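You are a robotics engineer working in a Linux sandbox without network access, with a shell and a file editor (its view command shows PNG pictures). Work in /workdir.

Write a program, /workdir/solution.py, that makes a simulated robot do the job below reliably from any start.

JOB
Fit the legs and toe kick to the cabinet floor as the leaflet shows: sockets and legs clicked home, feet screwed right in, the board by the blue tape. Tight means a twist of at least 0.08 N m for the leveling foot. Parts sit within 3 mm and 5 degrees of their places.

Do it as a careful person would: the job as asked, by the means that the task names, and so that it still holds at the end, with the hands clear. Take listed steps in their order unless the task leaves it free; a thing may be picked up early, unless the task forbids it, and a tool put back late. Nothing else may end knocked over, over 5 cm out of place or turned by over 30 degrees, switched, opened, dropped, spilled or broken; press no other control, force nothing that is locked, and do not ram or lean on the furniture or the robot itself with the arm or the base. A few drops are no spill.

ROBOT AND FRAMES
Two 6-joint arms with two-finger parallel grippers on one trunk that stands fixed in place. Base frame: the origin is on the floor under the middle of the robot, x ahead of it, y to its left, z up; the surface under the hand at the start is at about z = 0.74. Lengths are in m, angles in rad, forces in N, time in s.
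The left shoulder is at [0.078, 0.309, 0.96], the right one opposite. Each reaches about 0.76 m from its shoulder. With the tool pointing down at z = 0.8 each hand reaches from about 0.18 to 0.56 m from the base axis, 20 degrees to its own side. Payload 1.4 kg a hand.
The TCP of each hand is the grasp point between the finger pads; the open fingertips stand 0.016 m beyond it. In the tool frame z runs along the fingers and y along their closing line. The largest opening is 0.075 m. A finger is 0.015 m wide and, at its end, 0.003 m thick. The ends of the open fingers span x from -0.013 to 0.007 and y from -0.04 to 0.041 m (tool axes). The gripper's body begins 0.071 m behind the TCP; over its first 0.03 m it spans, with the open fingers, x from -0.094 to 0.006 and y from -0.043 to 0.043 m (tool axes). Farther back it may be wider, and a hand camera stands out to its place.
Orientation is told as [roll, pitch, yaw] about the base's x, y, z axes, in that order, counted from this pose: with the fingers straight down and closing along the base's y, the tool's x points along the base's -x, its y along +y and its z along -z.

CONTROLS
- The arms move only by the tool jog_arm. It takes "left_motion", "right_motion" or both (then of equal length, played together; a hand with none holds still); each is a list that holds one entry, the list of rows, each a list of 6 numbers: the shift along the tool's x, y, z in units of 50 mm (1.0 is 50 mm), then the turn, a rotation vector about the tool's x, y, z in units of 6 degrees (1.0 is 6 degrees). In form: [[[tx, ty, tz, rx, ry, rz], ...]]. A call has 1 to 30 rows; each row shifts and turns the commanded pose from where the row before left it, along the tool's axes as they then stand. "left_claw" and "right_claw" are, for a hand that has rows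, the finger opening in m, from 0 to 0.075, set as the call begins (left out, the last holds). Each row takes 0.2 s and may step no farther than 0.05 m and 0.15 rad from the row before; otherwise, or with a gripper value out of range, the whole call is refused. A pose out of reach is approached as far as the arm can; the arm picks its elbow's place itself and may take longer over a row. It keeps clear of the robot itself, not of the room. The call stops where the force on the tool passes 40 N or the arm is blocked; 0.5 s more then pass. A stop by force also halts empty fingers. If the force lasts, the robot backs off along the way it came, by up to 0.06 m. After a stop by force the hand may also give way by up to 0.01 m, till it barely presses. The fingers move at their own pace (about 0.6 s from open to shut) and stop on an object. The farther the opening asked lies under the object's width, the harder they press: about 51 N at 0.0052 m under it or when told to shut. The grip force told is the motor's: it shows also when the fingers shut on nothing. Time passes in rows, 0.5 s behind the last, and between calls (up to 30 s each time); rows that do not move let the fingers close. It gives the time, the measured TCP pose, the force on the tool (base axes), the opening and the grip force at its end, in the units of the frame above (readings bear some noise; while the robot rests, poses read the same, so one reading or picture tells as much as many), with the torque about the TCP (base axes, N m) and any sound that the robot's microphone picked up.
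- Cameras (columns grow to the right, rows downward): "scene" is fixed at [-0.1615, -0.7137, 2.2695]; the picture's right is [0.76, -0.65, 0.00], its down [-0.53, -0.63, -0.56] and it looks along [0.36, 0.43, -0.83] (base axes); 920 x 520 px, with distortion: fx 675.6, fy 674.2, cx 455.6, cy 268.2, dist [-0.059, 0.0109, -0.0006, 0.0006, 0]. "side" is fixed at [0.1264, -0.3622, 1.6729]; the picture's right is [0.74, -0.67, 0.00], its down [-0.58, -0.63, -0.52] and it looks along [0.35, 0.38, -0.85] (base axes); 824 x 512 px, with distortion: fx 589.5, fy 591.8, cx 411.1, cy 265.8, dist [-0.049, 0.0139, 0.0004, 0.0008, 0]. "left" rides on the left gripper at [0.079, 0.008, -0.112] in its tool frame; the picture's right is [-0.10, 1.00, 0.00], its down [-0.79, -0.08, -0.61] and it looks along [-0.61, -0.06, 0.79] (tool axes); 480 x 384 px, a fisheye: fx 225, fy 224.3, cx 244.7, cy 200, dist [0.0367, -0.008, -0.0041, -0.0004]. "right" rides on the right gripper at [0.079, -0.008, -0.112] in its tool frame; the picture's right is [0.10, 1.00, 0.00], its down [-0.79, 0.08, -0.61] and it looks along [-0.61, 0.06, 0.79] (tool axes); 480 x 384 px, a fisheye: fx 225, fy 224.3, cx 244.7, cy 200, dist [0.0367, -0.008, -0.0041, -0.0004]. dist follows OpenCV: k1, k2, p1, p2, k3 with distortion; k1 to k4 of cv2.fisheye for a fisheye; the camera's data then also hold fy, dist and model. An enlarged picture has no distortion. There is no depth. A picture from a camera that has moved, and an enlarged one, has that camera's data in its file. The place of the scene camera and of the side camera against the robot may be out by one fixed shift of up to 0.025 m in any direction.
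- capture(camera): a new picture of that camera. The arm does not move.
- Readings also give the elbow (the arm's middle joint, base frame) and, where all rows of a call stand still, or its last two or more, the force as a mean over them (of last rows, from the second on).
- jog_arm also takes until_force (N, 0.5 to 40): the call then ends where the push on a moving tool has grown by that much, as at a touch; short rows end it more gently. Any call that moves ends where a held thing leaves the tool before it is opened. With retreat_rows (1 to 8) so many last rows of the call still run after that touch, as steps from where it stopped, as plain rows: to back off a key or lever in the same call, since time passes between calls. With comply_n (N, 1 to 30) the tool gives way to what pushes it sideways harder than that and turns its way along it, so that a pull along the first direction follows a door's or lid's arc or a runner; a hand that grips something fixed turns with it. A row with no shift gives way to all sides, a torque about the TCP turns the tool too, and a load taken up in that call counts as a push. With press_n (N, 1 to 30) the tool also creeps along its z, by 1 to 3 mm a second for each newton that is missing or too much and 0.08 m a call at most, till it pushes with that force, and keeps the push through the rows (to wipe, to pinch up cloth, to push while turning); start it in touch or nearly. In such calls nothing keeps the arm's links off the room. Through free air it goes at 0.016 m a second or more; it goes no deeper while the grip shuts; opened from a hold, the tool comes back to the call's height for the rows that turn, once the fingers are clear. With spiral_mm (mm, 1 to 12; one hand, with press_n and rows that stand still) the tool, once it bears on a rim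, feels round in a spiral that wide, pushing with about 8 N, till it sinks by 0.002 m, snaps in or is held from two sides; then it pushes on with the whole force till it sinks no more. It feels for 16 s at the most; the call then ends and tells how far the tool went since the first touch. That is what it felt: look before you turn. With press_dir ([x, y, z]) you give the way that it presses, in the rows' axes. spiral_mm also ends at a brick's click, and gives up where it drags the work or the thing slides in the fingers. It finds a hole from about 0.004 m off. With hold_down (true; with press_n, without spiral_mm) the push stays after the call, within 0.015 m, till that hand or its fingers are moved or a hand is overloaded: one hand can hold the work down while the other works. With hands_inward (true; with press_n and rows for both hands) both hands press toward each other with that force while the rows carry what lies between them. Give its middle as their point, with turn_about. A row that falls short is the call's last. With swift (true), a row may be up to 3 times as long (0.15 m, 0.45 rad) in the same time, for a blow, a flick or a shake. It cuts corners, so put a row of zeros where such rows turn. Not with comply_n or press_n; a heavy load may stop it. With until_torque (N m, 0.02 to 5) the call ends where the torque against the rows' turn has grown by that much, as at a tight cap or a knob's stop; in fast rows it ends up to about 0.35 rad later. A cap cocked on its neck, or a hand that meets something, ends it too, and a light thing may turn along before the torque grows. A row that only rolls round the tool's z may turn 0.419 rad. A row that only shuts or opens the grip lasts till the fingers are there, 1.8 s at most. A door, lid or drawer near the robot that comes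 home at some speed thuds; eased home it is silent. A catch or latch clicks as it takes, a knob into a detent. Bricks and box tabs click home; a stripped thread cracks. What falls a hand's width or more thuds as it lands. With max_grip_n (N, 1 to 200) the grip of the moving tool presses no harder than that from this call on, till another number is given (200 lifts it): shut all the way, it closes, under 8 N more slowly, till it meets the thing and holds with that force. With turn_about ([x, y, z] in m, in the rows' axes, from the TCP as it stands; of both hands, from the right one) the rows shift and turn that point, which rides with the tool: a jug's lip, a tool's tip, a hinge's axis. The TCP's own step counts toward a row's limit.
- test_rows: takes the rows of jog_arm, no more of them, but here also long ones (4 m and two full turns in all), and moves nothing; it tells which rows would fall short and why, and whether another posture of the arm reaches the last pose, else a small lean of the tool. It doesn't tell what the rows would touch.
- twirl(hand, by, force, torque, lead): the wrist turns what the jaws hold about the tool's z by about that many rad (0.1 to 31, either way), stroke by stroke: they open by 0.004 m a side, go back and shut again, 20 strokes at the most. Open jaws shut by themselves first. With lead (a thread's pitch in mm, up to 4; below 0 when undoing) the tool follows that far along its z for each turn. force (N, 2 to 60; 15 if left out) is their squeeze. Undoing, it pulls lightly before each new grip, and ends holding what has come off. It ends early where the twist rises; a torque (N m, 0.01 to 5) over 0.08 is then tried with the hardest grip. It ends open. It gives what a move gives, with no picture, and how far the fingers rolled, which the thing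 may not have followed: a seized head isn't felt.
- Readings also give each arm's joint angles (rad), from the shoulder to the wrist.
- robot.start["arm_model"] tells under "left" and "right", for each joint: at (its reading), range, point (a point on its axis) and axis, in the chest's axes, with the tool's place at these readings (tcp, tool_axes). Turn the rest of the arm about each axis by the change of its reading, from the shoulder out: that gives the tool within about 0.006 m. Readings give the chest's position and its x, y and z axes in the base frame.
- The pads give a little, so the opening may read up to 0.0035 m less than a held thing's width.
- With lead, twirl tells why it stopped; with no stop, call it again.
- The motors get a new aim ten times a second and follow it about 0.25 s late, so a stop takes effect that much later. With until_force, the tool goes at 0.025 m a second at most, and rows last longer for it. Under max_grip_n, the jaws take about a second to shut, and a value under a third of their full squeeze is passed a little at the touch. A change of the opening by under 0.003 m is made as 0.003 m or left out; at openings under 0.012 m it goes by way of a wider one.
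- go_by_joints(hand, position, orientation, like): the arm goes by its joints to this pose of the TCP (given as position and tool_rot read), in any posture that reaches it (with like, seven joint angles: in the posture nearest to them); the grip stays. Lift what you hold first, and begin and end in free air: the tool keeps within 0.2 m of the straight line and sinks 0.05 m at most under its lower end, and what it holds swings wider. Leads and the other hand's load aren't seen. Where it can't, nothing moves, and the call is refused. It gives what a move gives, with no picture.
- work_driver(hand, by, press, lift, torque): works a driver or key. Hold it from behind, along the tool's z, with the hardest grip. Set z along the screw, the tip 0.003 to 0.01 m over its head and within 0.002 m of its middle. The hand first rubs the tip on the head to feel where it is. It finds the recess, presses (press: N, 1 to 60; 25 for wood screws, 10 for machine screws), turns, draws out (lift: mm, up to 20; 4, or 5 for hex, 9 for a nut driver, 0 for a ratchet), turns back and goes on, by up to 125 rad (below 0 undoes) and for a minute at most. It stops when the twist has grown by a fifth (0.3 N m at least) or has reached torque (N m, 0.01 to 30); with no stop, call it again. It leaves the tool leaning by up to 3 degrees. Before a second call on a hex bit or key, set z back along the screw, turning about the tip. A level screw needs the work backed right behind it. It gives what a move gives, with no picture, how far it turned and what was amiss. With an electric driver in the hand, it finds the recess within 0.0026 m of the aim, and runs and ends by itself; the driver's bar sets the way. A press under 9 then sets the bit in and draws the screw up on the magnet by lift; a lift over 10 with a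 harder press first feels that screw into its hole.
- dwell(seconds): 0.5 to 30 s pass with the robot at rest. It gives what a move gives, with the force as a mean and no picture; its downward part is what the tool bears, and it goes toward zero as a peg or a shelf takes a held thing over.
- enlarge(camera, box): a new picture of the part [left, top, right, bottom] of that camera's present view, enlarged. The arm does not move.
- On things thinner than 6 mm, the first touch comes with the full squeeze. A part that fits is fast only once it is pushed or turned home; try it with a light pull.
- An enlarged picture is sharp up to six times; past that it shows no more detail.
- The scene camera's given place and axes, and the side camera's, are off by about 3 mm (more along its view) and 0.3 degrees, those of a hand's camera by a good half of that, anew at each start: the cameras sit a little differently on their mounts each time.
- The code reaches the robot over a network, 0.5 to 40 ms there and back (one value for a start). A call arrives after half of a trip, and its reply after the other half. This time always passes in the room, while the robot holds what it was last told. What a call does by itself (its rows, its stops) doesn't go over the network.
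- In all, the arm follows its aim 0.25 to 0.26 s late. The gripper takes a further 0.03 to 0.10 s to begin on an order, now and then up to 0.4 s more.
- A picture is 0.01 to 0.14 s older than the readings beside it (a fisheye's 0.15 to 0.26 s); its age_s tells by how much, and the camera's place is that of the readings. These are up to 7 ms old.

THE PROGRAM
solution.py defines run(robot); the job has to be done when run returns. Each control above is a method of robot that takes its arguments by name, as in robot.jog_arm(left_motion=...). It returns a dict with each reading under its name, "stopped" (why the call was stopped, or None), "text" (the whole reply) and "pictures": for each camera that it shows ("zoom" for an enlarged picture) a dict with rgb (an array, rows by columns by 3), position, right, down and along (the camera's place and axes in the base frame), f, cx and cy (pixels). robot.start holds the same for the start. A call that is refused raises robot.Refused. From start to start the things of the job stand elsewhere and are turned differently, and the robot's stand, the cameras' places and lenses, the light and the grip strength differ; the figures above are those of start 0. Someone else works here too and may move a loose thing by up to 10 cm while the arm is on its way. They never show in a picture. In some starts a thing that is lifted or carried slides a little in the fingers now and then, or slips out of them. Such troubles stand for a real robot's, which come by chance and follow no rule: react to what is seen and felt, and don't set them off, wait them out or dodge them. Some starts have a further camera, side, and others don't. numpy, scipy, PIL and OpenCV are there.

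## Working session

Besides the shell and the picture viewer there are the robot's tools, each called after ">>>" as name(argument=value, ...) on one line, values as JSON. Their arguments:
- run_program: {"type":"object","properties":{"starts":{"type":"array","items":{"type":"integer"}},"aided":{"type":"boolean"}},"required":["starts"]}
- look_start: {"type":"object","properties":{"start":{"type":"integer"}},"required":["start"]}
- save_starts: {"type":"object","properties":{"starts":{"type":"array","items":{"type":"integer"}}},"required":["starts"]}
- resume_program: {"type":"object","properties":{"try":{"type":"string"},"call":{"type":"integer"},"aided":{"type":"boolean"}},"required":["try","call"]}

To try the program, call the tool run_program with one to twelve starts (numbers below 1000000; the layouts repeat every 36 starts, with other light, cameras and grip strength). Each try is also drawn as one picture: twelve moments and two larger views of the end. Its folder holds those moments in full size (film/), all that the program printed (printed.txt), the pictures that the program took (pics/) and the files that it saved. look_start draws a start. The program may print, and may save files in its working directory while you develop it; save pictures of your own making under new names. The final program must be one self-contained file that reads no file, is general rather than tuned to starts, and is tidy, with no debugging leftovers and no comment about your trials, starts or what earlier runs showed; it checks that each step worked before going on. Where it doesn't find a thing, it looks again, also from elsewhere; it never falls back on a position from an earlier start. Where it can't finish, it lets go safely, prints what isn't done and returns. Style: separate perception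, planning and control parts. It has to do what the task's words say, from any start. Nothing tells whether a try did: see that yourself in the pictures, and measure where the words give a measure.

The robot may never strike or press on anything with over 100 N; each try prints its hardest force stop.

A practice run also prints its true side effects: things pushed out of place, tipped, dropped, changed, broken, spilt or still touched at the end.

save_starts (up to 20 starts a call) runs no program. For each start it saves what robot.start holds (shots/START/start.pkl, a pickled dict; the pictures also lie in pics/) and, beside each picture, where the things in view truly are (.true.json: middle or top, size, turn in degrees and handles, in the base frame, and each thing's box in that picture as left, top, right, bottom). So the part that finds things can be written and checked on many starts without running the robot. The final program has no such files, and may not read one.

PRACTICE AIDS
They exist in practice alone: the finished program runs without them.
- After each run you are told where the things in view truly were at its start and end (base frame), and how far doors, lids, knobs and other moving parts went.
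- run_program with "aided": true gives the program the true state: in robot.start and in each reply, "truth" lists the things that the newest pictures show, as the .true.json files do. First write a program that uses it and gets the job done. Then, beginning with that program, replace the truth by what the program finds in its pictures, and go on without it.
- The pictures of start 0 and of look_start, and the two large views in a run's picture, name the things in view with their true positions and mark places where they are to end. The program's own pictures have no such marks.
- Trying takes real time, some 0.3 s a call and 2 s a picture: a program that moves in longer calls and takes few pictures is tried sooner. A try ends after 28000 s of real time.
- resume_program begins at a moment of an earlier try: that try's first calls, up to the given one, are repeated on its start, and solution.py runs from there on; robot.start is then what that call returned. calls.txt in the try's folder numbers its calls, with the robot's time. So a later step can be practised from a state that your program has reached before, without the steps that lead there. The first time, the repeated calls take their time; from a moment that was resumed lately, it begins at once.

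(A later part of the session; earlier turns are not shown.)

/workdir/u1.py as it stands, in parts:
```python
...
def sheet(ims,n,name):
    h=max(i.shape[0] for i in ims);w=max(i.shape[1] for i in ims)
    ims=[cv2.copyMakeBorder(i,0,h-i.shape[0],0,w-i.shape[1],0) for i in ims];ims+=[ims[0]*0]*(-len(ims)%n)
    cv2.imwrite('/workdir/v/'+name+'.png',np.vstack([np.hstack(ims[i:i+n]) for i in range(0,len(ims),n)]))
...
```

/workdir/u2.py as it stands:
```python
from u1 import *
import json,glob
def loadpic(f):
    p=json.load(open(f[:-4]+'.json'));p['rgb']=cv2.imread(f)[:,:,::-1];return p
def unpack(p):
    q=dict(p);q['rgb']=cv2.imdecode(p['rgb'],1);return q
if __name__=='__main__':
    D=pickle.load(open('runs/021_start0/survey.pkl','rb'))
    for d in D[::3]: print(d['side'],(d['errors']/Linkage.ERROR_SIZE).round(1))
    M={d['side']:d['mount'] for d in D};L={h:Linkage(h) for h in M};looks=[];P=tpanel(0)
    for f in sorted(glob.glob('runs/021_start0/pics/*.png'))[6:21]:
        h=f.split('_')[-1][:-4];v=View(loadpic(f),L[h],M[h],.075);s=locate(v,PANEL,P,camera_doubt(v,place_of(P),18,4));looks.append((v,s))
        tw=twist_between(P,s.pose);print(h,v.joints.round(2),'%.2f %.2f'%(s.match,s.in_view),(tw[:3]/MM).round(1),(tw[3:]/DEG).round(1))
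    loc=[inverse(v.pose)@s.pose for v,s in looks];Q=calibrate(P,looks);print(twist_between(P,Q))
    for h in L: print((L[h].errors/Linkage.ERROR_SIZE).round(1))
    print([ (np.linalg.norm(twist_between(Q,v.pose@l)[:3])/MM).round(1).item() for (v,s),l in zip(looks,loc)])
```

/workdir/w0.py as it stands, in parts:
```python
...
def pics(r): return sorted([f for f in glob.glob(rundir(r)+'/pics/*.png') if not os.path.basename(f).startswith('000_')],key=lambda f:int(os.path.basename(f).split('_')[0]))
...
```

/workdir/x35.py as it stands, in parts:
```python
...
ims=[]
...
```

>>> run_program(starts=[240,241,242,243,244,245,246,247,248,249,250,251])

```text
start 240: the program ran to its end; ended at 2053 s after 1281 calls; force stops 0; side effects: none; picture: runs/066_start240/film.png
truly, at the start (base frame, m): cabinet floor middle [0.438, 0.051, 0.749], turned -90.0 degrees; toe kick clip middle [0.424, -0.394, 0.755], turned -23.0 degrees; toe kick clip middle [0.6, -0.33, 0.755], turned 86.0 degrees; toe kick board middle [0.618, 0.07, 0.784], turned -90.0 degrees; leg socket middle [0.331, 0.375, 0.762], turned 162.0 degrees; cabinet leg middle [0.382, 0.482, 0.756], turned -12.0 degrees; leveling foot middle [0.278, -0.226, 0.759], turned -123.0 degrees; leg socket middle [0.408, 0.338, 0.763], turned -90.0 degrees; cabinet leg middle [0.421, 0.412, 0.756], turned -179.0 degrees; leveling foot middle [0.33, -0.364, 0.759], turned 105.0 degrees; leg socket middle [0.493, 0.338, 0.763], turned -90.0 degrees; cabinet leg middle [0.522, 0.478, 0.756], turned 12.0 degrees; leveling foot middle [0.492, -0.198, 0.759], turned -90.0 degrees; leg socket middle [0.578, 0.338, 0.763], turned -90.0 degrees; cabinet leg middle [0.552, 0.413, 0.756], turned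 17.0 degrees; leveling foot middle [0.713, -0.169, 0.759], turned 73.0 degrees
truly, at the end (base frame, m): cabinet floor middle [0.428, 0.05, 0.749], turned -90.0 degrees; toe kick clip middle [0.519, -0.104, 0.778], turned -90.0 degrees; toe kick clip middle [0.517, 0.206, 0.778], turned -90.0 degrees; toe kick board middle [0.544, 0.05, 0.811], turned -90.0 degrees; leg socket middle [0.35, -0.105, 0.767], turned -102.0 degrees; cabinet leg middle [0.506, -0.104, 0.803], turned 94.0 degrees; leveling foot middle [0.505, 0.206, 0.838], turned -41.0 degrees; leg socket middle [0.506, -0.104, 0.767], turned -136.0 degrees; cabinet leg middle [0.505, 0.206, 0.803], turned -92.0 degrees; leveling foot middle [0.507, -0.104, 0.838], turned 131.0 degrees; leg socket middle [0.505, 0.206, 0.767], turned -167.0 degrees; cabinet leg middle [0.35, -0.105, 0.803], turned -73.0 degrees; leveling foot middle [0.35, -0.105, 0.838], turned 134.0 degrees; leg socket middle [0.349, 0.205, 0.767], turned 56.0 degrees; cabinet leg middle [0.349, 0.205, 0.803], turned 36.0 degrees; leveling foot middle [0.349, 0.205, 0.838], turned -80.0 degrees
Done: the sockets, clips, legs, feet and the board are fitted.

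start 241: the program ran to its end; ended at 1829 s after 1188 calls; force stops 0; side effects: none; picture: runs/066_start241/film.png
truly, at the start (base frame, m): cabinet floor middle [0.343, 0.208, 0.749], turned -89.0 degrees; toe kick clip middle [0.293, -0.177, 0.755], turned -7.0 degrees; toe kick clip middle [0.423, -0.229, 0.755], turned 13.0 degrees; toe kick board middle [0.518, 0.22, 0.784], turned -90.0 degrees; leg socket middle [0.223, 0.488, 0.763], turned -90.0 degrees; cabinet leg middle [0.223, 0.569, 0.756], turned 154.0 degrees; leveling foot middle [0.206, -0.201, 0.759], turned 23.0 degrees; leg socket middle [0.308, 0.488, 0.763], turned -90.0 degrees; cabinet leg middle [0.308, 0.593, 0.78], turned -60.0 degrees; leveling foot middle [0.539, -0.126, 0.759], turned 10.0 degrees; leg socket middle [0.393, 0.488, 0.763], turned -90.0 degrees; cabinet leg middle [0.369, 0.613, 0.756], turned -84.0 degrees; leveling foot middle [0.392, -0.048, 0.759], turned -90.0 degrees; leg socket middle [0.478, 0.488, 0.763], turned -90.0 degrees; cabinet leg middle [0.549, 0.563, 0.756], turned -28.0 degrees; leveling foot middle [0.477, -0.048, 0.759], turned -90.0 degrees
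truly, at the end (base frame, m): cabinet floor middle [0.344, 0.208, 0.749], turned -89.0 degrees; toe kick clip middle [0.432, 0.364, 0.778], turned -88.0 degrees; toe kick clip middle [0.436, 0.054, 0.778], turned -88.0 degrees; toe kick board middle [0.46, 0.208, 0.811], turned -89.0 degrees; leg socket middle [0.264, 0.362, 0.767], turned 94.0 degrees; cabinet leg middle [0.42, 0.364, 0.803], turned -150.0 degrees; leveling foot middle [0.264, 0.362, 0.838], turned -179.0 degrees; leg socket middle [0.268, 0.052, 0.767], turned 15.0 degrees; cabinet leg middle [0.424, 0.054, 0.803], turned -159.0 degrees; leveling foot middle [0.268, 0.052, 0.838], turned -136.0 degrees; leg socket middle [0.42, 0.364, 0.767], turned -98.0 degrees; cabinet leg middle [0.268, 0.052, 0.803], turned -155.0 degrees; leveling foot middle [0.424, 0.054, 0.838], turned -112.0 degrees; leg socket middle [0.424, 0.054, 0.767], turned -166.0 degrees; cabinet leg middle [0.264, 0.362, 0.803], turned -169.0 degrees; leveling foot middle [0.42, 0.364, 0.838], turned -68.0 degrees
Setback: the leg did not come up with the hand.
Done: the sockets, clips, legs, feet and the board are fitted.

start 242: the program ran to its end; ended at 1220 s after 750 calls; force stops 0; side effects: none; picture: runs/066_start242/film.png
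truly, at the start (base frame, m): cabinet floor middle [0.339, 0.066, 0.749], turned -93.0 degrees; toe kick clip middle [0.281, -0.304, 0.755], turned -171.0 degrees; toe kick clip middle [0.492, -0.345, 0.755], turned 162.0 degrees; toe kick board middle [0.518, 0.07, 0.784], turned -90.0 degrees; leg socket middle [0.188, 0.37, 0.761], turned 2.0 degrees; cabinet leg middle [0.214, 0.44, 0.756], turned 6.0 degrees; leveling foot middle [0.222, -0.198, 0.759], turned -90.0 degrees; leg socket middle [0.308, 0.338, 0.763], turned -90.0 degrees; cabinet leg middle [0.305, 0.407, 0.756], turned 14.0 degrees; leveling foot middle [0.307, -0.198, 0.759], turned -90.0 degrees; leg socket middle [0.393, 0.338, 0.763], turned -90.0 degrees; cabinet leg middle [0.361, 0.417, 0.756], turned 101.0 degrees; leveling foot middle [0.392, -0.198, 0.759], turned -90.0 degrees; leg socket middle [0.478, 0.338, 0.763], turned -90.0 degrees; cabinet leg middle [0.547, 0.421, 0.756], turned 134.0 degrees; leveling foot middle [0.383, -0.37, 0.759], turned 166.0 degrees
truly, at the end (base frame, m): cabinet floor middle [0.339, 0.066, 0.749], turned -93.0 degrees; toe kick clip middle [0.281, -0.304, 0.755], turned -171.0 degrees; toe kick clip middle [0.492, -0.345, 0.755], turned 162.0 degrees; toe kick board middle [0.518, 0.07, 0.784], turned -90.0 degrees; leg socket middle [0.188, 0.37, 0.761], turned 2.0 degrees; cabinet leg middle [0.214, 0.44, 0.756], turned 6.0 degrees; leveling foot middle [0.222, -0.198, 0.759], turned -90.0 degrees; leg socket middle [0.252, -0.084, 0.767], turned -152.0 degrees; cabinet leg middle [0.305, 0.407, 0.756], turned 14.0 degrees; leveling foot middle [0.307, -0.198, 0.759], turned -90.0 degrees; leg socket middle [0.408, -0.093, 0.767], turned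 -135.0 degrees; cabinet leg middle [0.361, 0.417, 0.756], turned 101.0 degrees; leveling foot middle [0.392, -0.198, 0.759], turned -90.0 degrees; leg socket middle [0.426, 0.216, 0.768], turned -90.0 degrees; cabinet leg middle [0.547, 0.421, 0.756], turned 134.0 degrees; leveling foot middle [0.383, -0.37, 0.759], turned 166.0 degrees
Setback: a socket is not where it was.
Setback: a socket is not where it was.
Setback: a socket is not where it was.
Setback: a socket is not where it was.
Setback: a socket is not where it was.
Setback: a socket is not where it was.
Setback: a socket is not where it was.
Setback: a socket is not where it was.
Setback: a socket is not where it was.
Setback: a socket is not where it was.
Not done: the socket at the left plain hole.
Not done: the clip at the right tape-side hole.
Not done: the clip at the left tape-side hole.
Not done: the leg at the right tape-side hole.
Not done: the leg at the left tape-side hole.
Not done: the leg at the right plain hole.
Not done: the leg at the left plain hole.
Not done: the foot at the right tape-side hole.
Not done: the foot at the left tape-side hole.
Not done: the foot at the right plain hole.
Not done: the foot at the left plain hole.
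Not done: the board.

start 243: the program ran to its end; ended at 2003 s after 1265 calls; force stops 0; side effects: none; picture: runs/066_start243/film.png
truly, at the start (base frame, m): cabinet floor middle [0.493, 0.021, 0.749], turned -89.0 degrees; toe kick clip middle [0.456, -0.447, 0.755], turned -106.0 degrees; toe kick clip middle [0.449, -0.358, 0.755], turned 101.0 degrees; toe kick board middle [0.695, 0.01, 0.784], turned -90.0 degrees; leg socket middle [0.372, 0.288, 0.763], turned -90.0 degrees; cabinet leg middle [0.344, 0.384, 0.756], turned 39.0 degrees; leveling foot middle [0.373, -0.248, 0.759], turned -90.0 degrees; leg socket middle [0.458, 0.288, 0.763], turned -90.0 degrees; cabinet leg middle [0.421, 0.391, 0.756], turned 37.0 degrees; leveling foot middle [0.667, -0.246, 0.759], turned 55.0 degrees; leg socket middle [0.549, 0.329, 0.761], turned 94.0 degrees; cabinet leg middle [0.513, 0.399, 0.756], turned 63.0 degrees; leveling foot middle [0.588, -0.385, 0.759], turned 59.0 degrees; leg socket middle [0.628, 0.288, 0.763], turned -90.0 degrees; cabinet leg middle [0.749, 0.336, 0.756], turned 176.0 degrees; leveling foot middle [0.346, -0.349, 0.759], turned 135.0 degrees
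truly, at the end (base frame, m): cabinet floor middle [0.46, 0.019, 0.749], turned -89.0 degrees; toe kick clip middle [0.553, -0.134, 0.778], turned -89.0 degrees; toe kick clip middle [0.548, 0.176, 0.778], turned -89.0 degrees; toe kick board middle [0.577, 0.02, 0.811], turned -89.0 degrees; leg socket middle [0.384, -0.137, 0.767], turned 17.0 degrees; cabinet leg middle [0.535, 0.175, 0.803], turned 141.0 degrees; leveling foot middle [0.541, -0.135, 0.838], turned -75.0 degrees; leg socket middle [0.535, 0.175, 0.767], turned -107.0 degrees; cabinet leg middle [0.54, -0.135, 0.803], turned 90.0 degrees; leveling foot middle [0.379, 0.173, 0.838], turned -28.0 degrees; leg socket middle [0.54, -0.135, 0.767], turned -25.0 degrees; cabinet leg middle [0.379, 0.173, 0.803], turned 26.0 degrees; leveling foot middle [0.536, 0.175, 0.838], turned 119.0 degrees; leg socket middle [0.379, 0.173, 0.767], turned 51.0 degrees; cabinet leg middle [0.384, -0.137, 0.803], turned -125.0 degrees; leveling foot middle [0.384, -0.137, 0.838], turned -29.0 degrees
Setback: a socket lies otherwise than it seemed.
Setback: the foot in the hand can't be made out.
Done: the sockets, clips, legs, feet and the board are fitted.

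start 244: the program ran to its end; ended at 2367 s after 1486 calls; force stops 0; side effects: none; picture: runs/066_start244/film.png
truly, at the start (base frame, m): cabinet floor middle [0.483, 0.116, 0.749], turned -89.0 degrees; toe kick clip middle [0.775, -0.149, 0.755], turned -93.0 degrees; toe kick clip middle [0.739, -0.233, 0.755], turned -72.0 degrees; toe kick board middle [0.668, 0.12, 0.784], turned -90.0 degrees; leg socket middle [0.366, 0.426, 0.762], turned 25.0 degrees; cabinet leg middle [0.435, 0.524, 0.756], turned -6.0 degrees; leveling foot middle [0.363, -0.341, 0.759], turned 161.0 degrees; leg socket middle [0.458, 0.388, 0.763], turned -90.0 degrees; cabinet leg middle [0.521, 0.493, 0.78], turned -105.0 degrees; leveling foot middle [0.372, -0.147, 0.759], turned -26.0 degrees; leg socket middle [0.543, 0.388, 0.763], turned -90.0 degrees; cabinet leg middle [0.654, 0.468, 0.756], turned -106.0 degrees; leveling foot middle [0.522, -0.196, 0.759], turned 57.0 degrees; leg socket middle [0.628, 0.388, 0.763], turned -90.0 degrees; cabinet leg middle [0.726, 0.464, 0.756], turned -34.0 degrees; leveling foot middle [0.479, -0.282, 0.759], turned 62.0 degrees
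truly, at the end (base frame, m): cabinet floor middle [0.452, 0.116, 0.749], turned -91.0 degrees; toe kick clip middle [0.545, 0.271, 0.778], turned -90.0 degrees; toe kick clip middle [0.541, -0.039, 0.778], turned -90.0 degrees; toe kick board middle [0.57, 0.116, 0.811], turned -91.0 degrees; leg socket middle [0.529, -0.039, 0.767], turned -46.0 degrees; cabinet leg middle [0.373, -0.038, 0.803], turned -49.0 degrees; leveling foot middle [0.373, -0.038, 0.838], turned 24.0 degrees; leg socket middle [0.532, 0.271, 0.767], turned -150.0 degrees; cabinet leg middle [0.529, -0.039, 0.803], turned -168.0 degrees; leveling foot middle [0.532, 0.271, 0.838], turned 32.0 degrees; leg socket middle [0.373, -0.038, 0.767], turned 25.0 degrees; cabinet leg middle [0.532, 0.271, 0.803], turned -89.0 degrees; leveling foot middle [0.376, 0.272, 0.838], turned -143.0 degrees; leg socket middle [0.376, 0.272, 0.767], turned 71.0 degrees; cabinet leg middle [0.376, 0.272, 0.803], turned 1.0 degrees; leveling foot middle [0.529, -0.039, 0.838], turned 75.0 degrees
Done: the sockets, clips, legs, feet and the board are fitted.

start 245: the program ran to its end; ended at 1803 s after 1147 calls; force stops 0; side effects: none; picture: runs/066_start245/film.png
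truly, at the start (base frame, m): cabinet floor middle [0.395, 0.113, 0.749], turned -90.0 degrees; toe kick clip middle [0.461, -0.367, 0.755], turned 60.0 degrees; toe kick clip middle [0.423, -0.241, 0.755], turned -99.0 degrees; toe kick board middle [0.613, 0.147, 0.784], turned -89.0 degrees; leg socket middle [0.229, 0.392, 0.762], turned 12.0 degrees; cabinet leg middle [0.275, 0.497, 0.756], turned 36.0 degrees; leveling foot middle [0.237, -0.168, 0.759], turned 139.0 degrees; leg socket middle [0.358, 0.388, 0.763], turned -90.0 degrees; cabinet leg middle [0.355, 0.483, 0.78], turned -90.0 degrees; leveling foot middle [0.235, -0.268, 0.759], turned -74.0 degrees; leg socket middle [0.443, 0.388, 0.763], turned -90.0 degrees; cabinet leg middle [0.425, 0.493, 0.756], turned -128.0 degrees; leveling foot middle [0.324, -0.307, 0.759], turned 108.0 degrees; leg socket middle [0.528, 0.388, 0.763], turned -90.0 degrees; cabinet leg middle [0.481, 0.492, 0.756], turned 59.0 degrees; leveling foot middle [0.571, -0.145, 0.759], turned 24.0 degrees
truly, at the end (base frame, m): cabinet floor middle [0.393, 0.113, 0.749], turned -89.0 degrees; toe kick clip middle [0.486, -0.04, 0.778], turned -89.0 degrees; toe kick clip middle [0.481, 0.27, 0.778], turned -89.0 degrees; toe kick board middle [0.51, 0.115, 0.811], turned -89.0 degrees; leg socket middle [0.312, 0.267, 0.767], turned 135.0 degrees; cabinet leg middle [0.468, 0.269, 0.803], turned 149.0 degrees; leveling foot middle [0.468, 0.269, 0.838], turned 106.0 degrees; leg socket middle [0.317, -0.043, 0.767], turned 19.0 degrees; cabinet leg middle [0.473, -0.041, 0.803], turned -158.0 degrees; leveling foot middle [0.317, -0.043, 0.838], turned 86.0 degrees; leg socket middle [0.468, 0.269, 0.767],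 turned -93.0 degrees; cabinet leg middle [0.317, -0.043, 0.803], turned 31.0 degrees; leveling foot middle [0.473, -0.041, 0.838], turned 150.0 degrees; leg socket middle [0.473, -0.041, 0.767], turned -143.0 degrees; cabinet leg middle [0.312, 0.267, 0.803], turned 82.0 degrees; leveling foot middle [0.312, 0.267, 0.838], turned -122.0 degrees
Done: the sockets, clips, legs, feet and the board are fitted.

start 246: the program ran to its end; ended at 3479 s after 1755 calls; force stops 0; side effects: lg leg0 on the floor; picture: runs/066_start246/film.png
truly, at the start (base frame, m): cabinet floor middle [0.369, 0.162, 0.749], turned -89.0 degrees; toe kick clip middle [0.338, -0.206, 0.755], turned 25.0 degrees; toe kick clip middle [0.445, -0.277, 0.755], turned -10.0 degrees; toe kick board middle [0.568, 0.17, 0.784], turned -90.0 degrees; leg socket middle [0.228, 0.444, 0.762], turned -7.0 degrees; cabinet leg middle [0.221, 0.537, 0.756], turned -42.0 degrees; leveling foot middle [0.237, -0.184, 0.759], turned 142.0 degrees; leg socket middle [0.358, 0.438, 0.763], turned -90.0 degrees; cabinet leg middle [0.357, 0.549, 0.756], turned -97.0 degrees; leveling foot middle [0.357, -0.098, 0.759], turned -90.0 degrees; leg socket middle [0.443, 0.438, 0.763], turned -90.0 degrees; cabinet leg middle [0.426, 0.549, 0.756], turned -66.0 degrees; leveling foot middle [0.438, -0.191, 0.759], turned 92.0 degrees; leg socket middle [0.528, 0.438, 0.763], turned -90.0 degrees; cabinet leg middle [0.529, 0.569, 0.756], turned 48.0 degrees; leveling foot middle [0.603, -0.152, 0.759], turned 161.0 degrees
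truly, at the end (base frame, m): cabinet floor middle [0.369, 0.162, 0.749], turned -89.0 degrees; toe kick clip middle [0.461, 0.01, 0.778], turned -85.0 degrees; toe kick clip middle [0.458, 0.318, 0.778], turned -87.0 degrees; toe kick board middle [0.568, 0.17, 0.784], turned -90.0 degrees; leg socket middle [0.293, 0.006, 0.767], turned -62.0 degrees; cabinet leg middle [-0.381, 0.808, 0.016], turned -122.0 degrees; leveling foot middle [0.237, -0.184, 0.759], turned 142.0 degrees; leg socket middle [0.445, 0.318, 0.767], turned -87.0 degrees; cabinet leg middle [0.445, 0.318, 0.803], turned 174.0 degrees; leveling foot middle [0.357, -0.098, 0.759], turned -90.0 degrees; leg socket middle [0.449, 0.008, 0.767], turned -144.0 degrees; cabinet leg middle [0.449, 0.008, 0.803], turned 107.0 degrees; leveling foot middle [0.438, -0.191, 0.759], turned 92.0 degrees; leg socket middle [0.289, 0.316, 0.768], turned -100.0 degrees; cabinet leg middle [0.292, 0.007, 0.803], turned 97.0 degrees; leveling foot middle [0.603, -0.152, 0.759], turned 161.0 degrees
Setback: the left arm did not get through (stopped in row 4 (left hand): the held thing left the tool; the commanded pose is now the measured one).
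Setback: the left arm did not get through (stopped in row 4 (left hand): the held thing left the tool; the commanded pose is now the measured one).
Setback: the leg did not come up with the hand.
Setback: no leg is at hand.
Setback: no leg is at hand.
Setback: no leg is at hand.
Setback: no leg is at hand.
Setback: no leg is at hand.
Setback: no leg is at hand.
Setback: no leg is at hand.
Setback: no leg is at hand.
Setback: no leg is at hand.
Setback: the left arm fell short of its goal.
Not done: the leg at the left plain hole.
Not done: the foot at the right tape-side hole.
Not done: the foot at the left tape-side hole.
Not done: the foot at the right plain hole.
Not done: the foot at the left plain hole.
Not done: the board.

start 247: the program ran to its end; ended at 1919 s after 1258 calls; force stops 0; side effects: none; picture: runs/066_start247/film.png
truly, at the start (base frame, m): cabinet floor middle [0.349, 0.085, 0.749], turned -91.0 degrees; toe kick clip middle [0.264, -0.302, 0.755], turned -166.0 degrees; toe kick clip middle [0.368, -0.299, 0.755], turned -30.0 degrees; toe kick board middle [0.568, 0.07, 0.784], turned -90.0 degrees; leg socket middle [0.273, 0.338, 0.763], turned -90.0 degrees; cabinet leg middle [0.287, 0.424, 0.756], turned 87.0 degrees; leveling foot middle [0.233, -0.191, 0.759], turned 58.0 degrees; leg socket middle [0.358, 0.338, 0.763], turned -90.0 degrees; cabinet leg middle [0.391, 0.461, 0.78], turned -96.0 degrees; leveling foot middle [0.502, -0.258, 0.759], turned -61.0 degrees; leg socket middle [0.443, 0.338, 0.763], turned -90.0 degrees; cabinet leg middle [0.426, 0.399, 0.756], turned -19.0 degrees; leveling foot middle [0.592, -0.274, 0.759], turned 49.0 degrees; leg socket middle [0.528, 0.338, 0.763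], turned -90.0 degrees; cabinet leg middle [0.626, 0.432, 0.756], turned 36.0 degrees; leveling foot middle [0.533, -0.4, 0.759], turned -124.0 degrees
truly, at the end (base frame, m): cabinet floor middle [0.347, 0.086, 0.749], turned -91.0 degrees; toe kick clip middle [0.434, -0.07, 0.778], turned -90.0 degrees; toe kick clip middle [0.44, 0.239, 0.778], turned -90.0 degrees; toe kick board middle [0.463, 0.084, 0.811], turned -91.0 degrees; leg socket middle [0.428, 0.24, 0.767], turned -110.0 degrees; cabinet leg middle [0.428, 0.24, 0.803], turned 156.0 degrees; leveling foot middle [0.428, 0.24, 0.838], turned 122.0 degrees; leg socket middle [0.266, -0.067, 0.767], turned 20.0 degrees; cabinet leg middle [0.422, -0.07, 0.803], turned -150.0 degrees; leveling foot middle [0.266, -0.067, 0.838], turned 159.0 degrees; leg socket middle [0.272, 0.243, 0.767], turned 52.0 degrees; cabinet leg middle [0.266, -0.067, 0.803], turned -91.0 degrees; leveling foot middle [0.272, 0.243, 0.838], turned -74.0 degrees; leg socket middle [0.422, -0.07, 0.767], turned -142.0 degrees; cabinet leg middle [0.272, 0.243, 0.803], turned 107.0 degrees; leveling foot middle [0.422, -0.07, 0.838], turned -94.0 degrees
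Setback: a foot is not where it was.
Setback: something is in the fingers' way to the foot.
Done: the sockets, clips, legs, feet and the board are fitted.

start 248: the program ran to its end; ended at 1938 s after 1285 calls; force stops 1, the hardest at 42 N; side effects: none; picture: runs/066_start248/film.png
truly, at the start (base frame, m): cabinet floor middle [0.358, 0.203, 0.749], turned -88.0 degrees; toe kick clip middle [0.329, -0.125, 0.755], turned -76.0 degrees; toe kick clip middle [0.451, -0.152, 0.755], turned 100.0 degrees; toe kick board middle [0.568, 0.22, 0.784], turned -90.0 degrees; leg socket middle [0.273, 0.488, 0.763], turned -90.0 degrees; cabinet leg middle [0.247, 0.572, 0.756], turned -4.0 degrees; leveling foot middle [0.344, -0.216, 0.759], turned 157.0 degrees; leg socket middle [0.353, 0.577, 0.762], turned 3.0 degrees; cabinet leg middle [0.452, 0.583, 0.756], turned 113.0 degrees; leveling foot middle [0.357, -0.048, 0.759], turned -90.0 degrees; leg socket middle [0.443, 0.488, 0.763], turned -90.0 degrees; cabinet leg middle [0.552, 0.587, 0.756], turned -105.0 degrees; leveling foot middle [0.616, -0.08, 0.759], turned -164.0 degrees; leg socket middle [0.528, 0.488, 0.763], turned -90.0 degrees; cabinet leg middle [0.608, 0.58, 0.78], turned -51.0 degrees; leveling foot middle [0.543, -0.166, 0.759], turned 61.0 degrees
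truly, at the end (base frame, m): cabinet floor middle [0.363, 0.204, 0.749], turned -89.0 degrees; toe kick clip middle [0.456, 0.05, 0.778], turned -89.0 degrees; toe kick clip middle [0.451, 0.36, 0.778], turned -90.0 degrees; toe kick board middle [0.481, 0.205, 0.811], turned -89.0 degrees; leg socket middle [0.287, 0.048, 0.767], turned 19.0 degrees; cabinet leg middle [0.439, 0.36, 0.803], turned -156.0 degrees; leveling foot middle [0.439, 0.36, 0.838], turned -134.0 degrees; leg socket middle [0.443, 0.05, 0.767], turned -29.0 degrees; cabinet leg middle [0.287, 0.048, 0.803], turned -76.0 degrees; leveling foot middle [0.443, 0.05, 0.838], turned -92.0 degrees; leg socket middle [0.438, 0.36, 0.767], turned -95.0 degrees; cabinet leg middle [0.282, 0.357, 0.803], turned 104.0 degrees; leveling foot middle [0.282, 0.357, 0.839], turned 90.0 degrees; leg socket middle [0.282, 0.357, 0.767], turned -33.0 degrees; cabinet leg middle [0.443, 0.05, 0.803], turned -118.0 degrees; leveling foot middle [0.287, 0.048, 0.838], turned -92.0 degrees
Done: the sockets, clips, legs, feet and the board are fitted.

start 249: the program ran to its end; ended at 1956 s after 1285 calls; force stops 0; side effects: none; picture: runs/066_start249/film.png
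truly, at the start (base frame, m): cabinet floor middle [0.382, 0.101, 0.749], turned -92.0 degrees; toe kick clip middle [0.363, -0.313, 0.755], turned -19.0 degrees; toe kick clip middle [0.638, -0.191, 0.755], turned 100.0 degrees; toe kick board middle [0.568, 0.12, 0.784], turned -90.0 degrees; leg socket middle [0.273, 0.388, 0.763], turned -90.0 degrees; cabinet leg middle [0.256, 0.492, 0.756], turned -179.0 degrees; leveling foot middle [0.275, -0.299, 0.759], turned -89.0 degrees; leg socket middle [0.362, 0.434, 0.762], turned -51.0 degrees; cabinet leg middle [0.384, 0.511, 0.756], turned 156.0 degrees; leveling foot middle [0.357, -0.148, 0.759], turned -90.0 degrees; leg socket middle [0.443, 0.388, 0.763], turned -90.0 degrees; cabinet leg middle [0.493, 0.507, 0.756], turned 12.0 degrees; leveling foot middle [0.442, -0.148, 0.759], turned -90.0 degrees; leg socket middle [0.528, 0.388, 0.763], turned -90.0 degrees; cabinet leg middle [0.552, 0.455, 0.756], turned -136.0 degrees; leveling foot middle [0.504, -0.323, 0.759], turned -30.0 degrees
truly, at the end (base frame, m): cabinet floor middle [0.381, 0.102, 0.749], turned -92.0 degrees; toe kick clip middle [0.467, -0.056, 0.778], turned -92.0 degrees; toe kick clip middle [0.475, 0.254, 0.778], turned -92.0 degrees; toe kick board middle [0.497, 0.099, 0.811], turned -92.0 degrees; leg socket middle [0.463, 0.255, 0.767], turned -103.0 degrees; cabinet leg middle [0.455, -0.055, 0.803], turned 140.0 degrees; leveling foot middle [0.307, 0.259, 0.838], turned 125.0 degrees; leg socket middle [0.299, -0.051, 0.767], turned -11.0 degrees; cabinet leg middle [0.463, 0.255, 0.803], turned -171.0 degrees; leveling foot middle [0.455, -0.055, 0.838], turned -69.0 degrees; leg socket middle [0.455, -0.055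, 0.767], turned -149.0 degrees; cabinet leg middle [0.307, 0.259, 0.803], turned 77.0 degrees; leveling foot middle [0.463, 0.255, 0.838], turned -90.0 degrees; leg socket middle [0.307, 0.259, 0.767], turned 32.0 degrees; cabinet leg middle [0.299, -0.051, 0.803], turned -154.0 degrees; leveling foot middle [0.299, -0.051, 0.838], turned 177.0 degrees
Setback: the foot would not go into its place.
Done: the sockets, clips, legs, feet and the board are fitted.

start 250: the program ran to its end; ended at 2114 s after 1364 calls; force stops 0; side effects: none; picture: runs/066_start250/film.png
truly, at the start (base frame, m): cabinet floor middle [0.384, 0.281, 0.749], turned -94.0 degrees; toe kick clip middle [0.334, -0.07, 0.755], turned 141.0 degrees; toe kick clip middle [0.585, -0.079, 0.755], turned -124.0 degrees; toe kick board middle [0.568, 0.27, 0.784], turned -90.0 degrees; leg socket middle [0.273, 0.538, 0.763], turned -90.0 degrees; cabinet leg middle [0.283, 0.647, 0.756], turned 10.0 degrees; leveling foot middle [0.226, -0.003, 0.759], turned -116.0 degrees; leg socket middle [0.358, 0.538, 0.763], turned -90.0 degrees; cabinet leg middle [0.372, 0.65, 0.756], turned -8.0 degrees; leveling foot middle [0.283, -0.177, 0.759], turned -12.0 degrees; leg socket middle [0.443, 0.538, 0.763], turned -90.0 degrees; cabinet leg middle [0.606, 0.611, 0.756], turned 5.0 degrees; leveling foot middle [0.443, 0.002, 0.759], turned -90.0 degrees; leg socket middle [0.528, 0.538, 0.763], turned -90.0 degrees; cabinet leg middle [0.45, 0.611, 0.78], turned -88.0 degrees; leveling foot middle [0.679, 0.045, 0.759], turned 109.0 degrees
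truly, at the end (base frame, m): cabinet floor middle [0.365, 0.28, 0.749], turned -96.0 degrees; toe kick clip middle [0.47, 0.425, 0.778], turned -95.0 degrees; toe kick clip middle [0.44, 0.117, 0.778], turned -95.0 degrees; toe kick board middle [0.482, 0.27, 0.811], turned -95.0 degrees; leg socket middle [0.427, 0.118, 0.767], turned -65.0 degrees; cabinet leg middle [0.427, 0.118, 0.803], turned -161.0 degrees; leveling foot middle [0.428, 0.118, 0.838], turned 128.0 degrees; leg socket middle [0.458, 0.427, 0.767], turned -24.0 degrees; cabinet leg middle [0.303, 0.442, 0.803], turned 58.0 degrees; leveling foot middle [0.303, 0.442, 0.838], turned -114.0 degrees; leg socket middle [0.303, 0.442, 0.767], turned 141.0 degrees; cabinet leg middle [0.272, 0.134, 0.803], turned -99.0 degrees; leveling foot middle [0.458, 0.427, 0.838], turned -58.0 degrees; leg socket middle [0.272, 0.134, 0.767], turned -6.0 degrees; cabinet leg middle [0.458, 0.427, 0.803], turned -118.0 degrees; leveling foot middle [0.272, 0.134, 0.838], turned -66.0 degrees
Done: the sockets, clips, legs, feet and the board are fitted.

start 251: the program ran to its end; ended at 2111 s after 1286 calls; force stops 0; side effects: none; picture: runs/066_start251/film.png
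truly, at the start (base frame, m): cabinet floor middle [0.431, 0.076, 0.749], turned -84.0 degrees; toe kick clip middle [0.361, -0.418, 0.755], turned -107.0 degrees; toe kick clip middle [0.622, -0.317, 0.755], turned -129.0 degrees; toe kick board middle [0.618, 0.07, 0.784], turned -90.0 degrees; leg socket middle [0.323, 0.338, 0.763], turned -90.0 degrees; cabinet leg middle [0.295, 0.42, 0.756], turned -73.0 degrees; leveling foot middle [0.427, -0.282, 0.759], turned 173.0 degrees; leg socket middle [0.408, 0.338, 0.763], turned -90.0 degrees; cabinet leg middle [0.394, 0.425, 0.756], turned -90.0 degrees; leveling foot middle [0.501, -0.28, 0.759], turned -84.0 degrees; leg socket middle [0.483, 0.373, 0.762], turned -166.0 degrees; cabinet leg middle [0.518, 0.474, 0.756], turned -78.0 degrees; leveling foot middle [0.492, -0.198, 0.759], turned -90.0 degrees; leg socket middle [0.578, 0.338, 0.763], turned -90.0 degrees; cabinet leg middle [0.671, 0.408, 0.756], turned -113.0 degrees; leveling foot middle [0.687, -0.214, 0.759], turned -177.0 degrees
truly, at the end (base frame, m): cabinet floor middle [0.413, 0.073, 0.749], turned -83.0 degrees; toe kick clip middle [0.522, -0.07, 0.778], turned -84.0 degrees; toe kick clip middle [0.484, 0.237, 0.778], turned -84.0 degrees; toe kick board middle [0.529, 0.086, 0.811], turned -83.0 degrees; leg socket middle [0.355, -0.091, 0.767], turned 23.0 degrees; cabinet leg middle [0.472, 0.236, 0.803], turned -156.0 degrees; leveling foot middle [0.51, -0.072, 0.838], turned -164.0 degrees; leg socket middle [0.472, 0.236, 0.767], turned -100.0 degrees; cabinet leg middle [0.51, -0.072, 0.803], turned 104.0 degrees; leveling foot middle [0.472, 0.236, 0.838], turned -172.0 degrees; leg socket middle [0.51, -0.072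, 0.767], turned 135.0 degrees; cabinet leg middle [0.355, -0.091, 0.803], turned 9.0 degrees; leveling foot middle [0.355, -0.091, 0.838], turned 136.0 degrees; leg socket middle [0.317, 0.217, 0.767], turned 52.0 degrees; cabinet leg middle [0.317, 0.217, 0.803], turned 71.0 degrees; leveling foot middle [0.317, 0.217, 0.838], turned 25.0 degrees
Setback: a clip lies otherwise than it seemed.
Setback: the foot is not where the hand can take it.
Setback: a foot lies otherwise than it seemed.
Done: the sockets, clips, legs, feet and the board are fitted.
```

```bash
cd /workdir; ls runs/066_start242; ls runs/066_start242/pics | grep -c png; sed -n '150,260p' runs/066_start242/calls.txt | cut -c1-110 | awk '{printf "%s | ", $0} NR%3==0{print ""}' | cut -c1-260
```

```text
calls.txt
film
film.png
pics
printed.txt
solution.py
466
150 219.1 s enlarge | 151 220.9 s jog_arm | 152 220.9 s capture | 
153 221.0 s enlarge | 154 222.8 s jog_arm | 155 222.8 s capture | 
156 222.9 s enlarge | 157 224.9 s jog_arm | 158 226.2 s jog_arm | 
159 227.4 s jog_arm | 160 228.5 s jog_arm | 161 229.6 s jog_arm | 
162 230.7 s jog_arm | 163 231.5 s jog_arm | 164 233.2 s jog_arm | 
165 235.3 s jog_arm | 166 235.3 s capture | 167 235.4 s enlarge | 
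168 248.6 s jog_arm | 169 248.7 s enlarge | 170 249.9 s jog_arm | 
171 250.6 s jog_arm | 172 253.3 s jog_arm | 173 254.0 s jog_arm | 
174 254.8 s jog_arm | 175 256.8 s jog_arm | 176 260.3 s jog_arm | 
177 260.4 s capture | 178 264.7 s jog_arm | 179 264.7 s capture | 
180 264.8 s enlarge | 181 266.0 s enlarge | 182 267.3 s enlarge | 
183 268.6 s enlarge | 184 272.2 s jog_arm | 185 272.2 s capture | 
186 272.3 s enlarge | 187 276.6 s jog_arm | 188 276.6 s capture | 
189 276.6 s enlarge | 190 290.5 s jog_arm | 191 294.4 s jog_arm | 
192 294.4 s enlarge | 193 295.6 s jog_arm | 194 296.4 s jog_arm | 
195 299.1 s jog_arm | 196 299.8 s jog_arm | 197 300.5 s jog_arm | 
198 302.6 s jog_arm | 199 306.1 s jog_arm | 200 306.1 s capture | 
201 310.6 s jog_arm | 202 310.6 s capture | 203 310.7 s enlarge | 
204 311.9 s enlarge | 205 313.2 s enlarge | 206 314.5 s enlarge | 
207 315.8 s enlarge | 208 319.5 s jog_arm | 209 319.6 s capture | 
210 319.6 s enlarge | 211 321.1 s enlarge | 212 322.7 s enlarge | 
213 323.9 s enlarge | 214 325.2 s enlarge | 215 326.3 s enlarge | 
216 327.5 s enlarge | 217 331.4 s jog_arm | 218 331.4 s capture | 
219 331.5 s enlarge | 220 332.8 s enlarge | 221 334.1 s enlarge | 
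222 335.3 s enlarge | 223 339.6 s jog_arm | 224 339.6 s capture | 
225 339.7 s enlarge | 226 341.0 s enlarge | 227 342.2 s enlarge | 
228 345.6 s jog_arm | 229 345.6 s capture | 230 345.7 s enlarge | 
231 346.9 s enlarge | 232 348.1 s enlarge | 233 352.5 s jog_arm | 
234 352.5 s capture | 235 352.5 s enlarge | 236 353.9 s enlarge | 
237 360.4 s jog_arm | 238 365.1 s jog_arm | 239 365.2 s capture | 
240 365.2 s enlarge | 241 366.6 s enlarge | 242 368.2 s enlarge | 
243 372.6 s jog_arm | 244 372.6 s capture | 245 372.7 s enlarge | 
246 373.9 s enlarge | 247 377.8 s jog_arm | 248 377.8 s capture | 
249 377.8 s enlarge | 250 382.9 s jog_arm | 251 384.8 s jog_arm | 
252 384.8 s capture | 253 384.9 s enlarge | 254 388.1 s jog_arm | 
255 394.6 s jog_arm | 256 396.8 s jog_arm | 257 396.8 s capture | 
258 396.8 s enlarge | 259 410.9 s jog_arm | 260 413.0 s jog_arm | 
```

View /workdir/runs/066_start242/film.png

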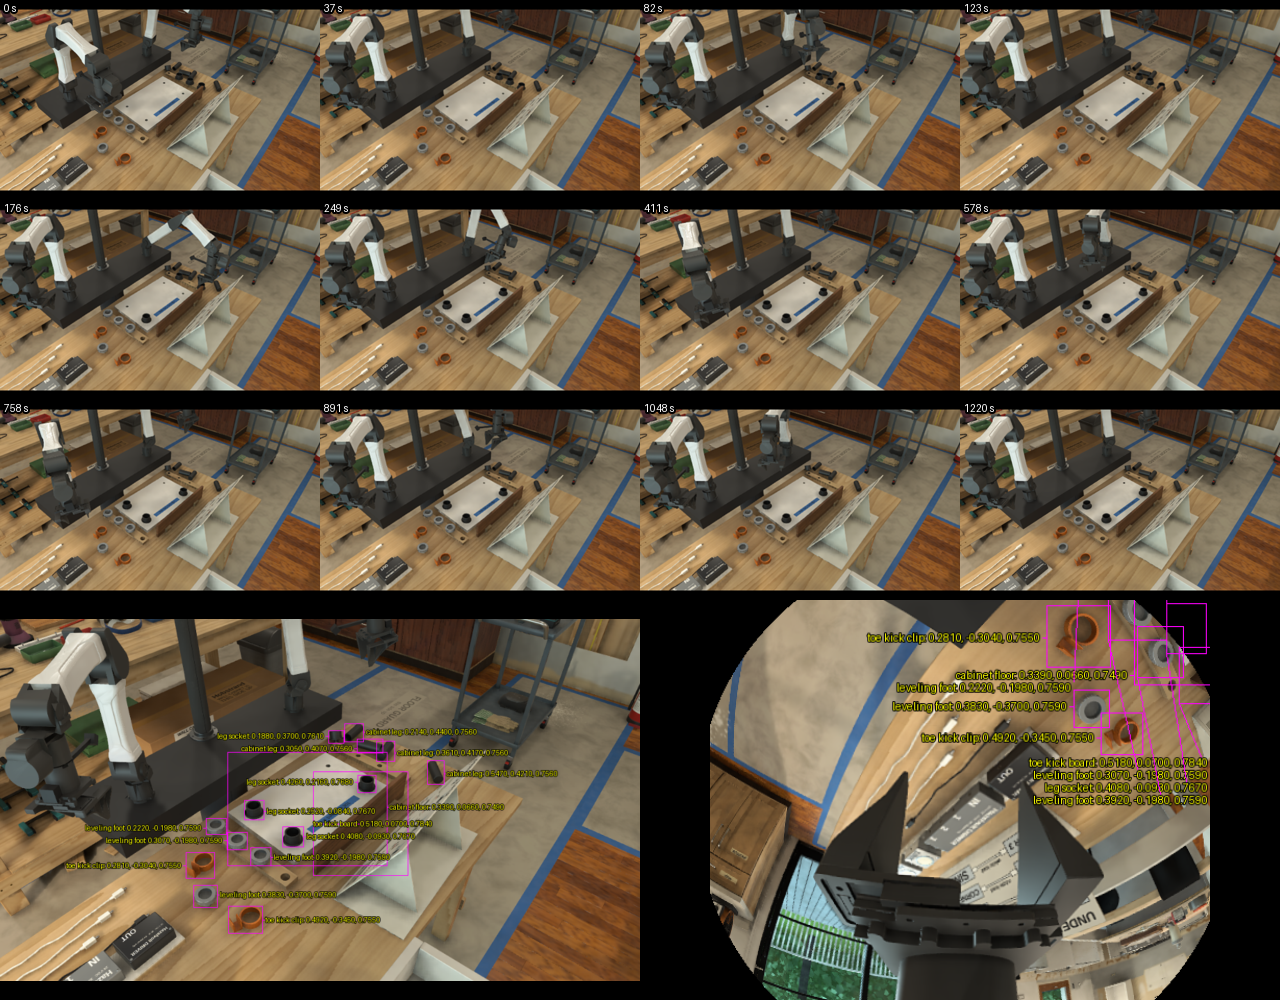

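```bash
cd /workdir; ls runs/066_start242/pics | grep png | sort -n | awk -F_ '$1>=160 && $1<=275' | tr '\n' ' '; cat > w8.py <<'E'
from w0 import *
import sys
r=sys.argv[1];ims=[]
for f in pics(r):
    n=int(os.path.basename(f).split('_')[0])
    if n in eval(sys.argv[2]):
        im=cv2.imread(f);s=int(sys.argv[4]);im=cv2.resize(im,None,fx=s/im.shape[0],fy=s/im.shape[0],interpolation=cv2.INTER_AREA);cv2.putText(im,str(n),(5,20),0,.7,(0,0,255),2);ims.append(im)
sheet(ims,int(sys.argv[3]),'a')
E
grep -n -E "enlarge|capture" runs/066_start242/calls.txt | wc -l; ls runs/066_start242/pics | grep png | sort -n | tail -2; head -3 runs/066_start242/calls.txt; cat runs/066_start242/pics/$(ls runs/066_start242/pics | grep json | sort -n | sed -n 100p) | tr -d ' \n' | cut -c1-600
```

```text
164_left.png 165_zoom.png 168_zoom.png 170_zoom.png 173_zoom.png 176_zoom.png 177_left.png 178_zoom.png 180_left.png 181_zoom.png 183_left.png 184_zoom.png 195_left.png 196_zoom.png 199_zoom.png 207_left.png 210_left.png 211_zoom.png 212_zoom.png 213_zoom.png 214_zoom.png 216_left.png 217_zoom.png 219_left.png 220_zoom.png 224_zoom.png 233_left.png 235_left.png 236_zoom.png 237_zoom.png 238_zoom.png 239_zoom.png 240_zoom.png 242_left.png 243_zoom.png 244_zoom.png 245_zoom.png 247_zoom.png 248_zoom.png 249_zoom.png 250_zoom.png 252_left.png 253_zoom.png 254_zoom.png 255_zoom.png 256_zoom.png 258_left.png 259_zoom.png 261_zoom.png 262_zoom.png 264_left.png 265_zoom.png 266_zoom.png 267_zoom.png 269_left.png 270_zoom.png 271_zoom.png 275_right.png 462
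798_zoom.png
801_zoom.png
1 0.1 s capture
2 0.1 s capture
3 2.9 s jog_arm
{"position":[0.1043,0.4352,0.9214],"right":[0.0765,0.9287,-0.3631],"down":[0.8158,0.1511,0.5583],"along":[0.5733,-0.3389,-0.746],"f":760.8,"cx":193.5,"cy":389.6,"age_s":0.219}
```

```bash
cd /workdir; python w8.py 066_start242 "[199,210,211,212,213,214,216,217,219,220,224,236]" 4 360
```

```text
(no output)
```

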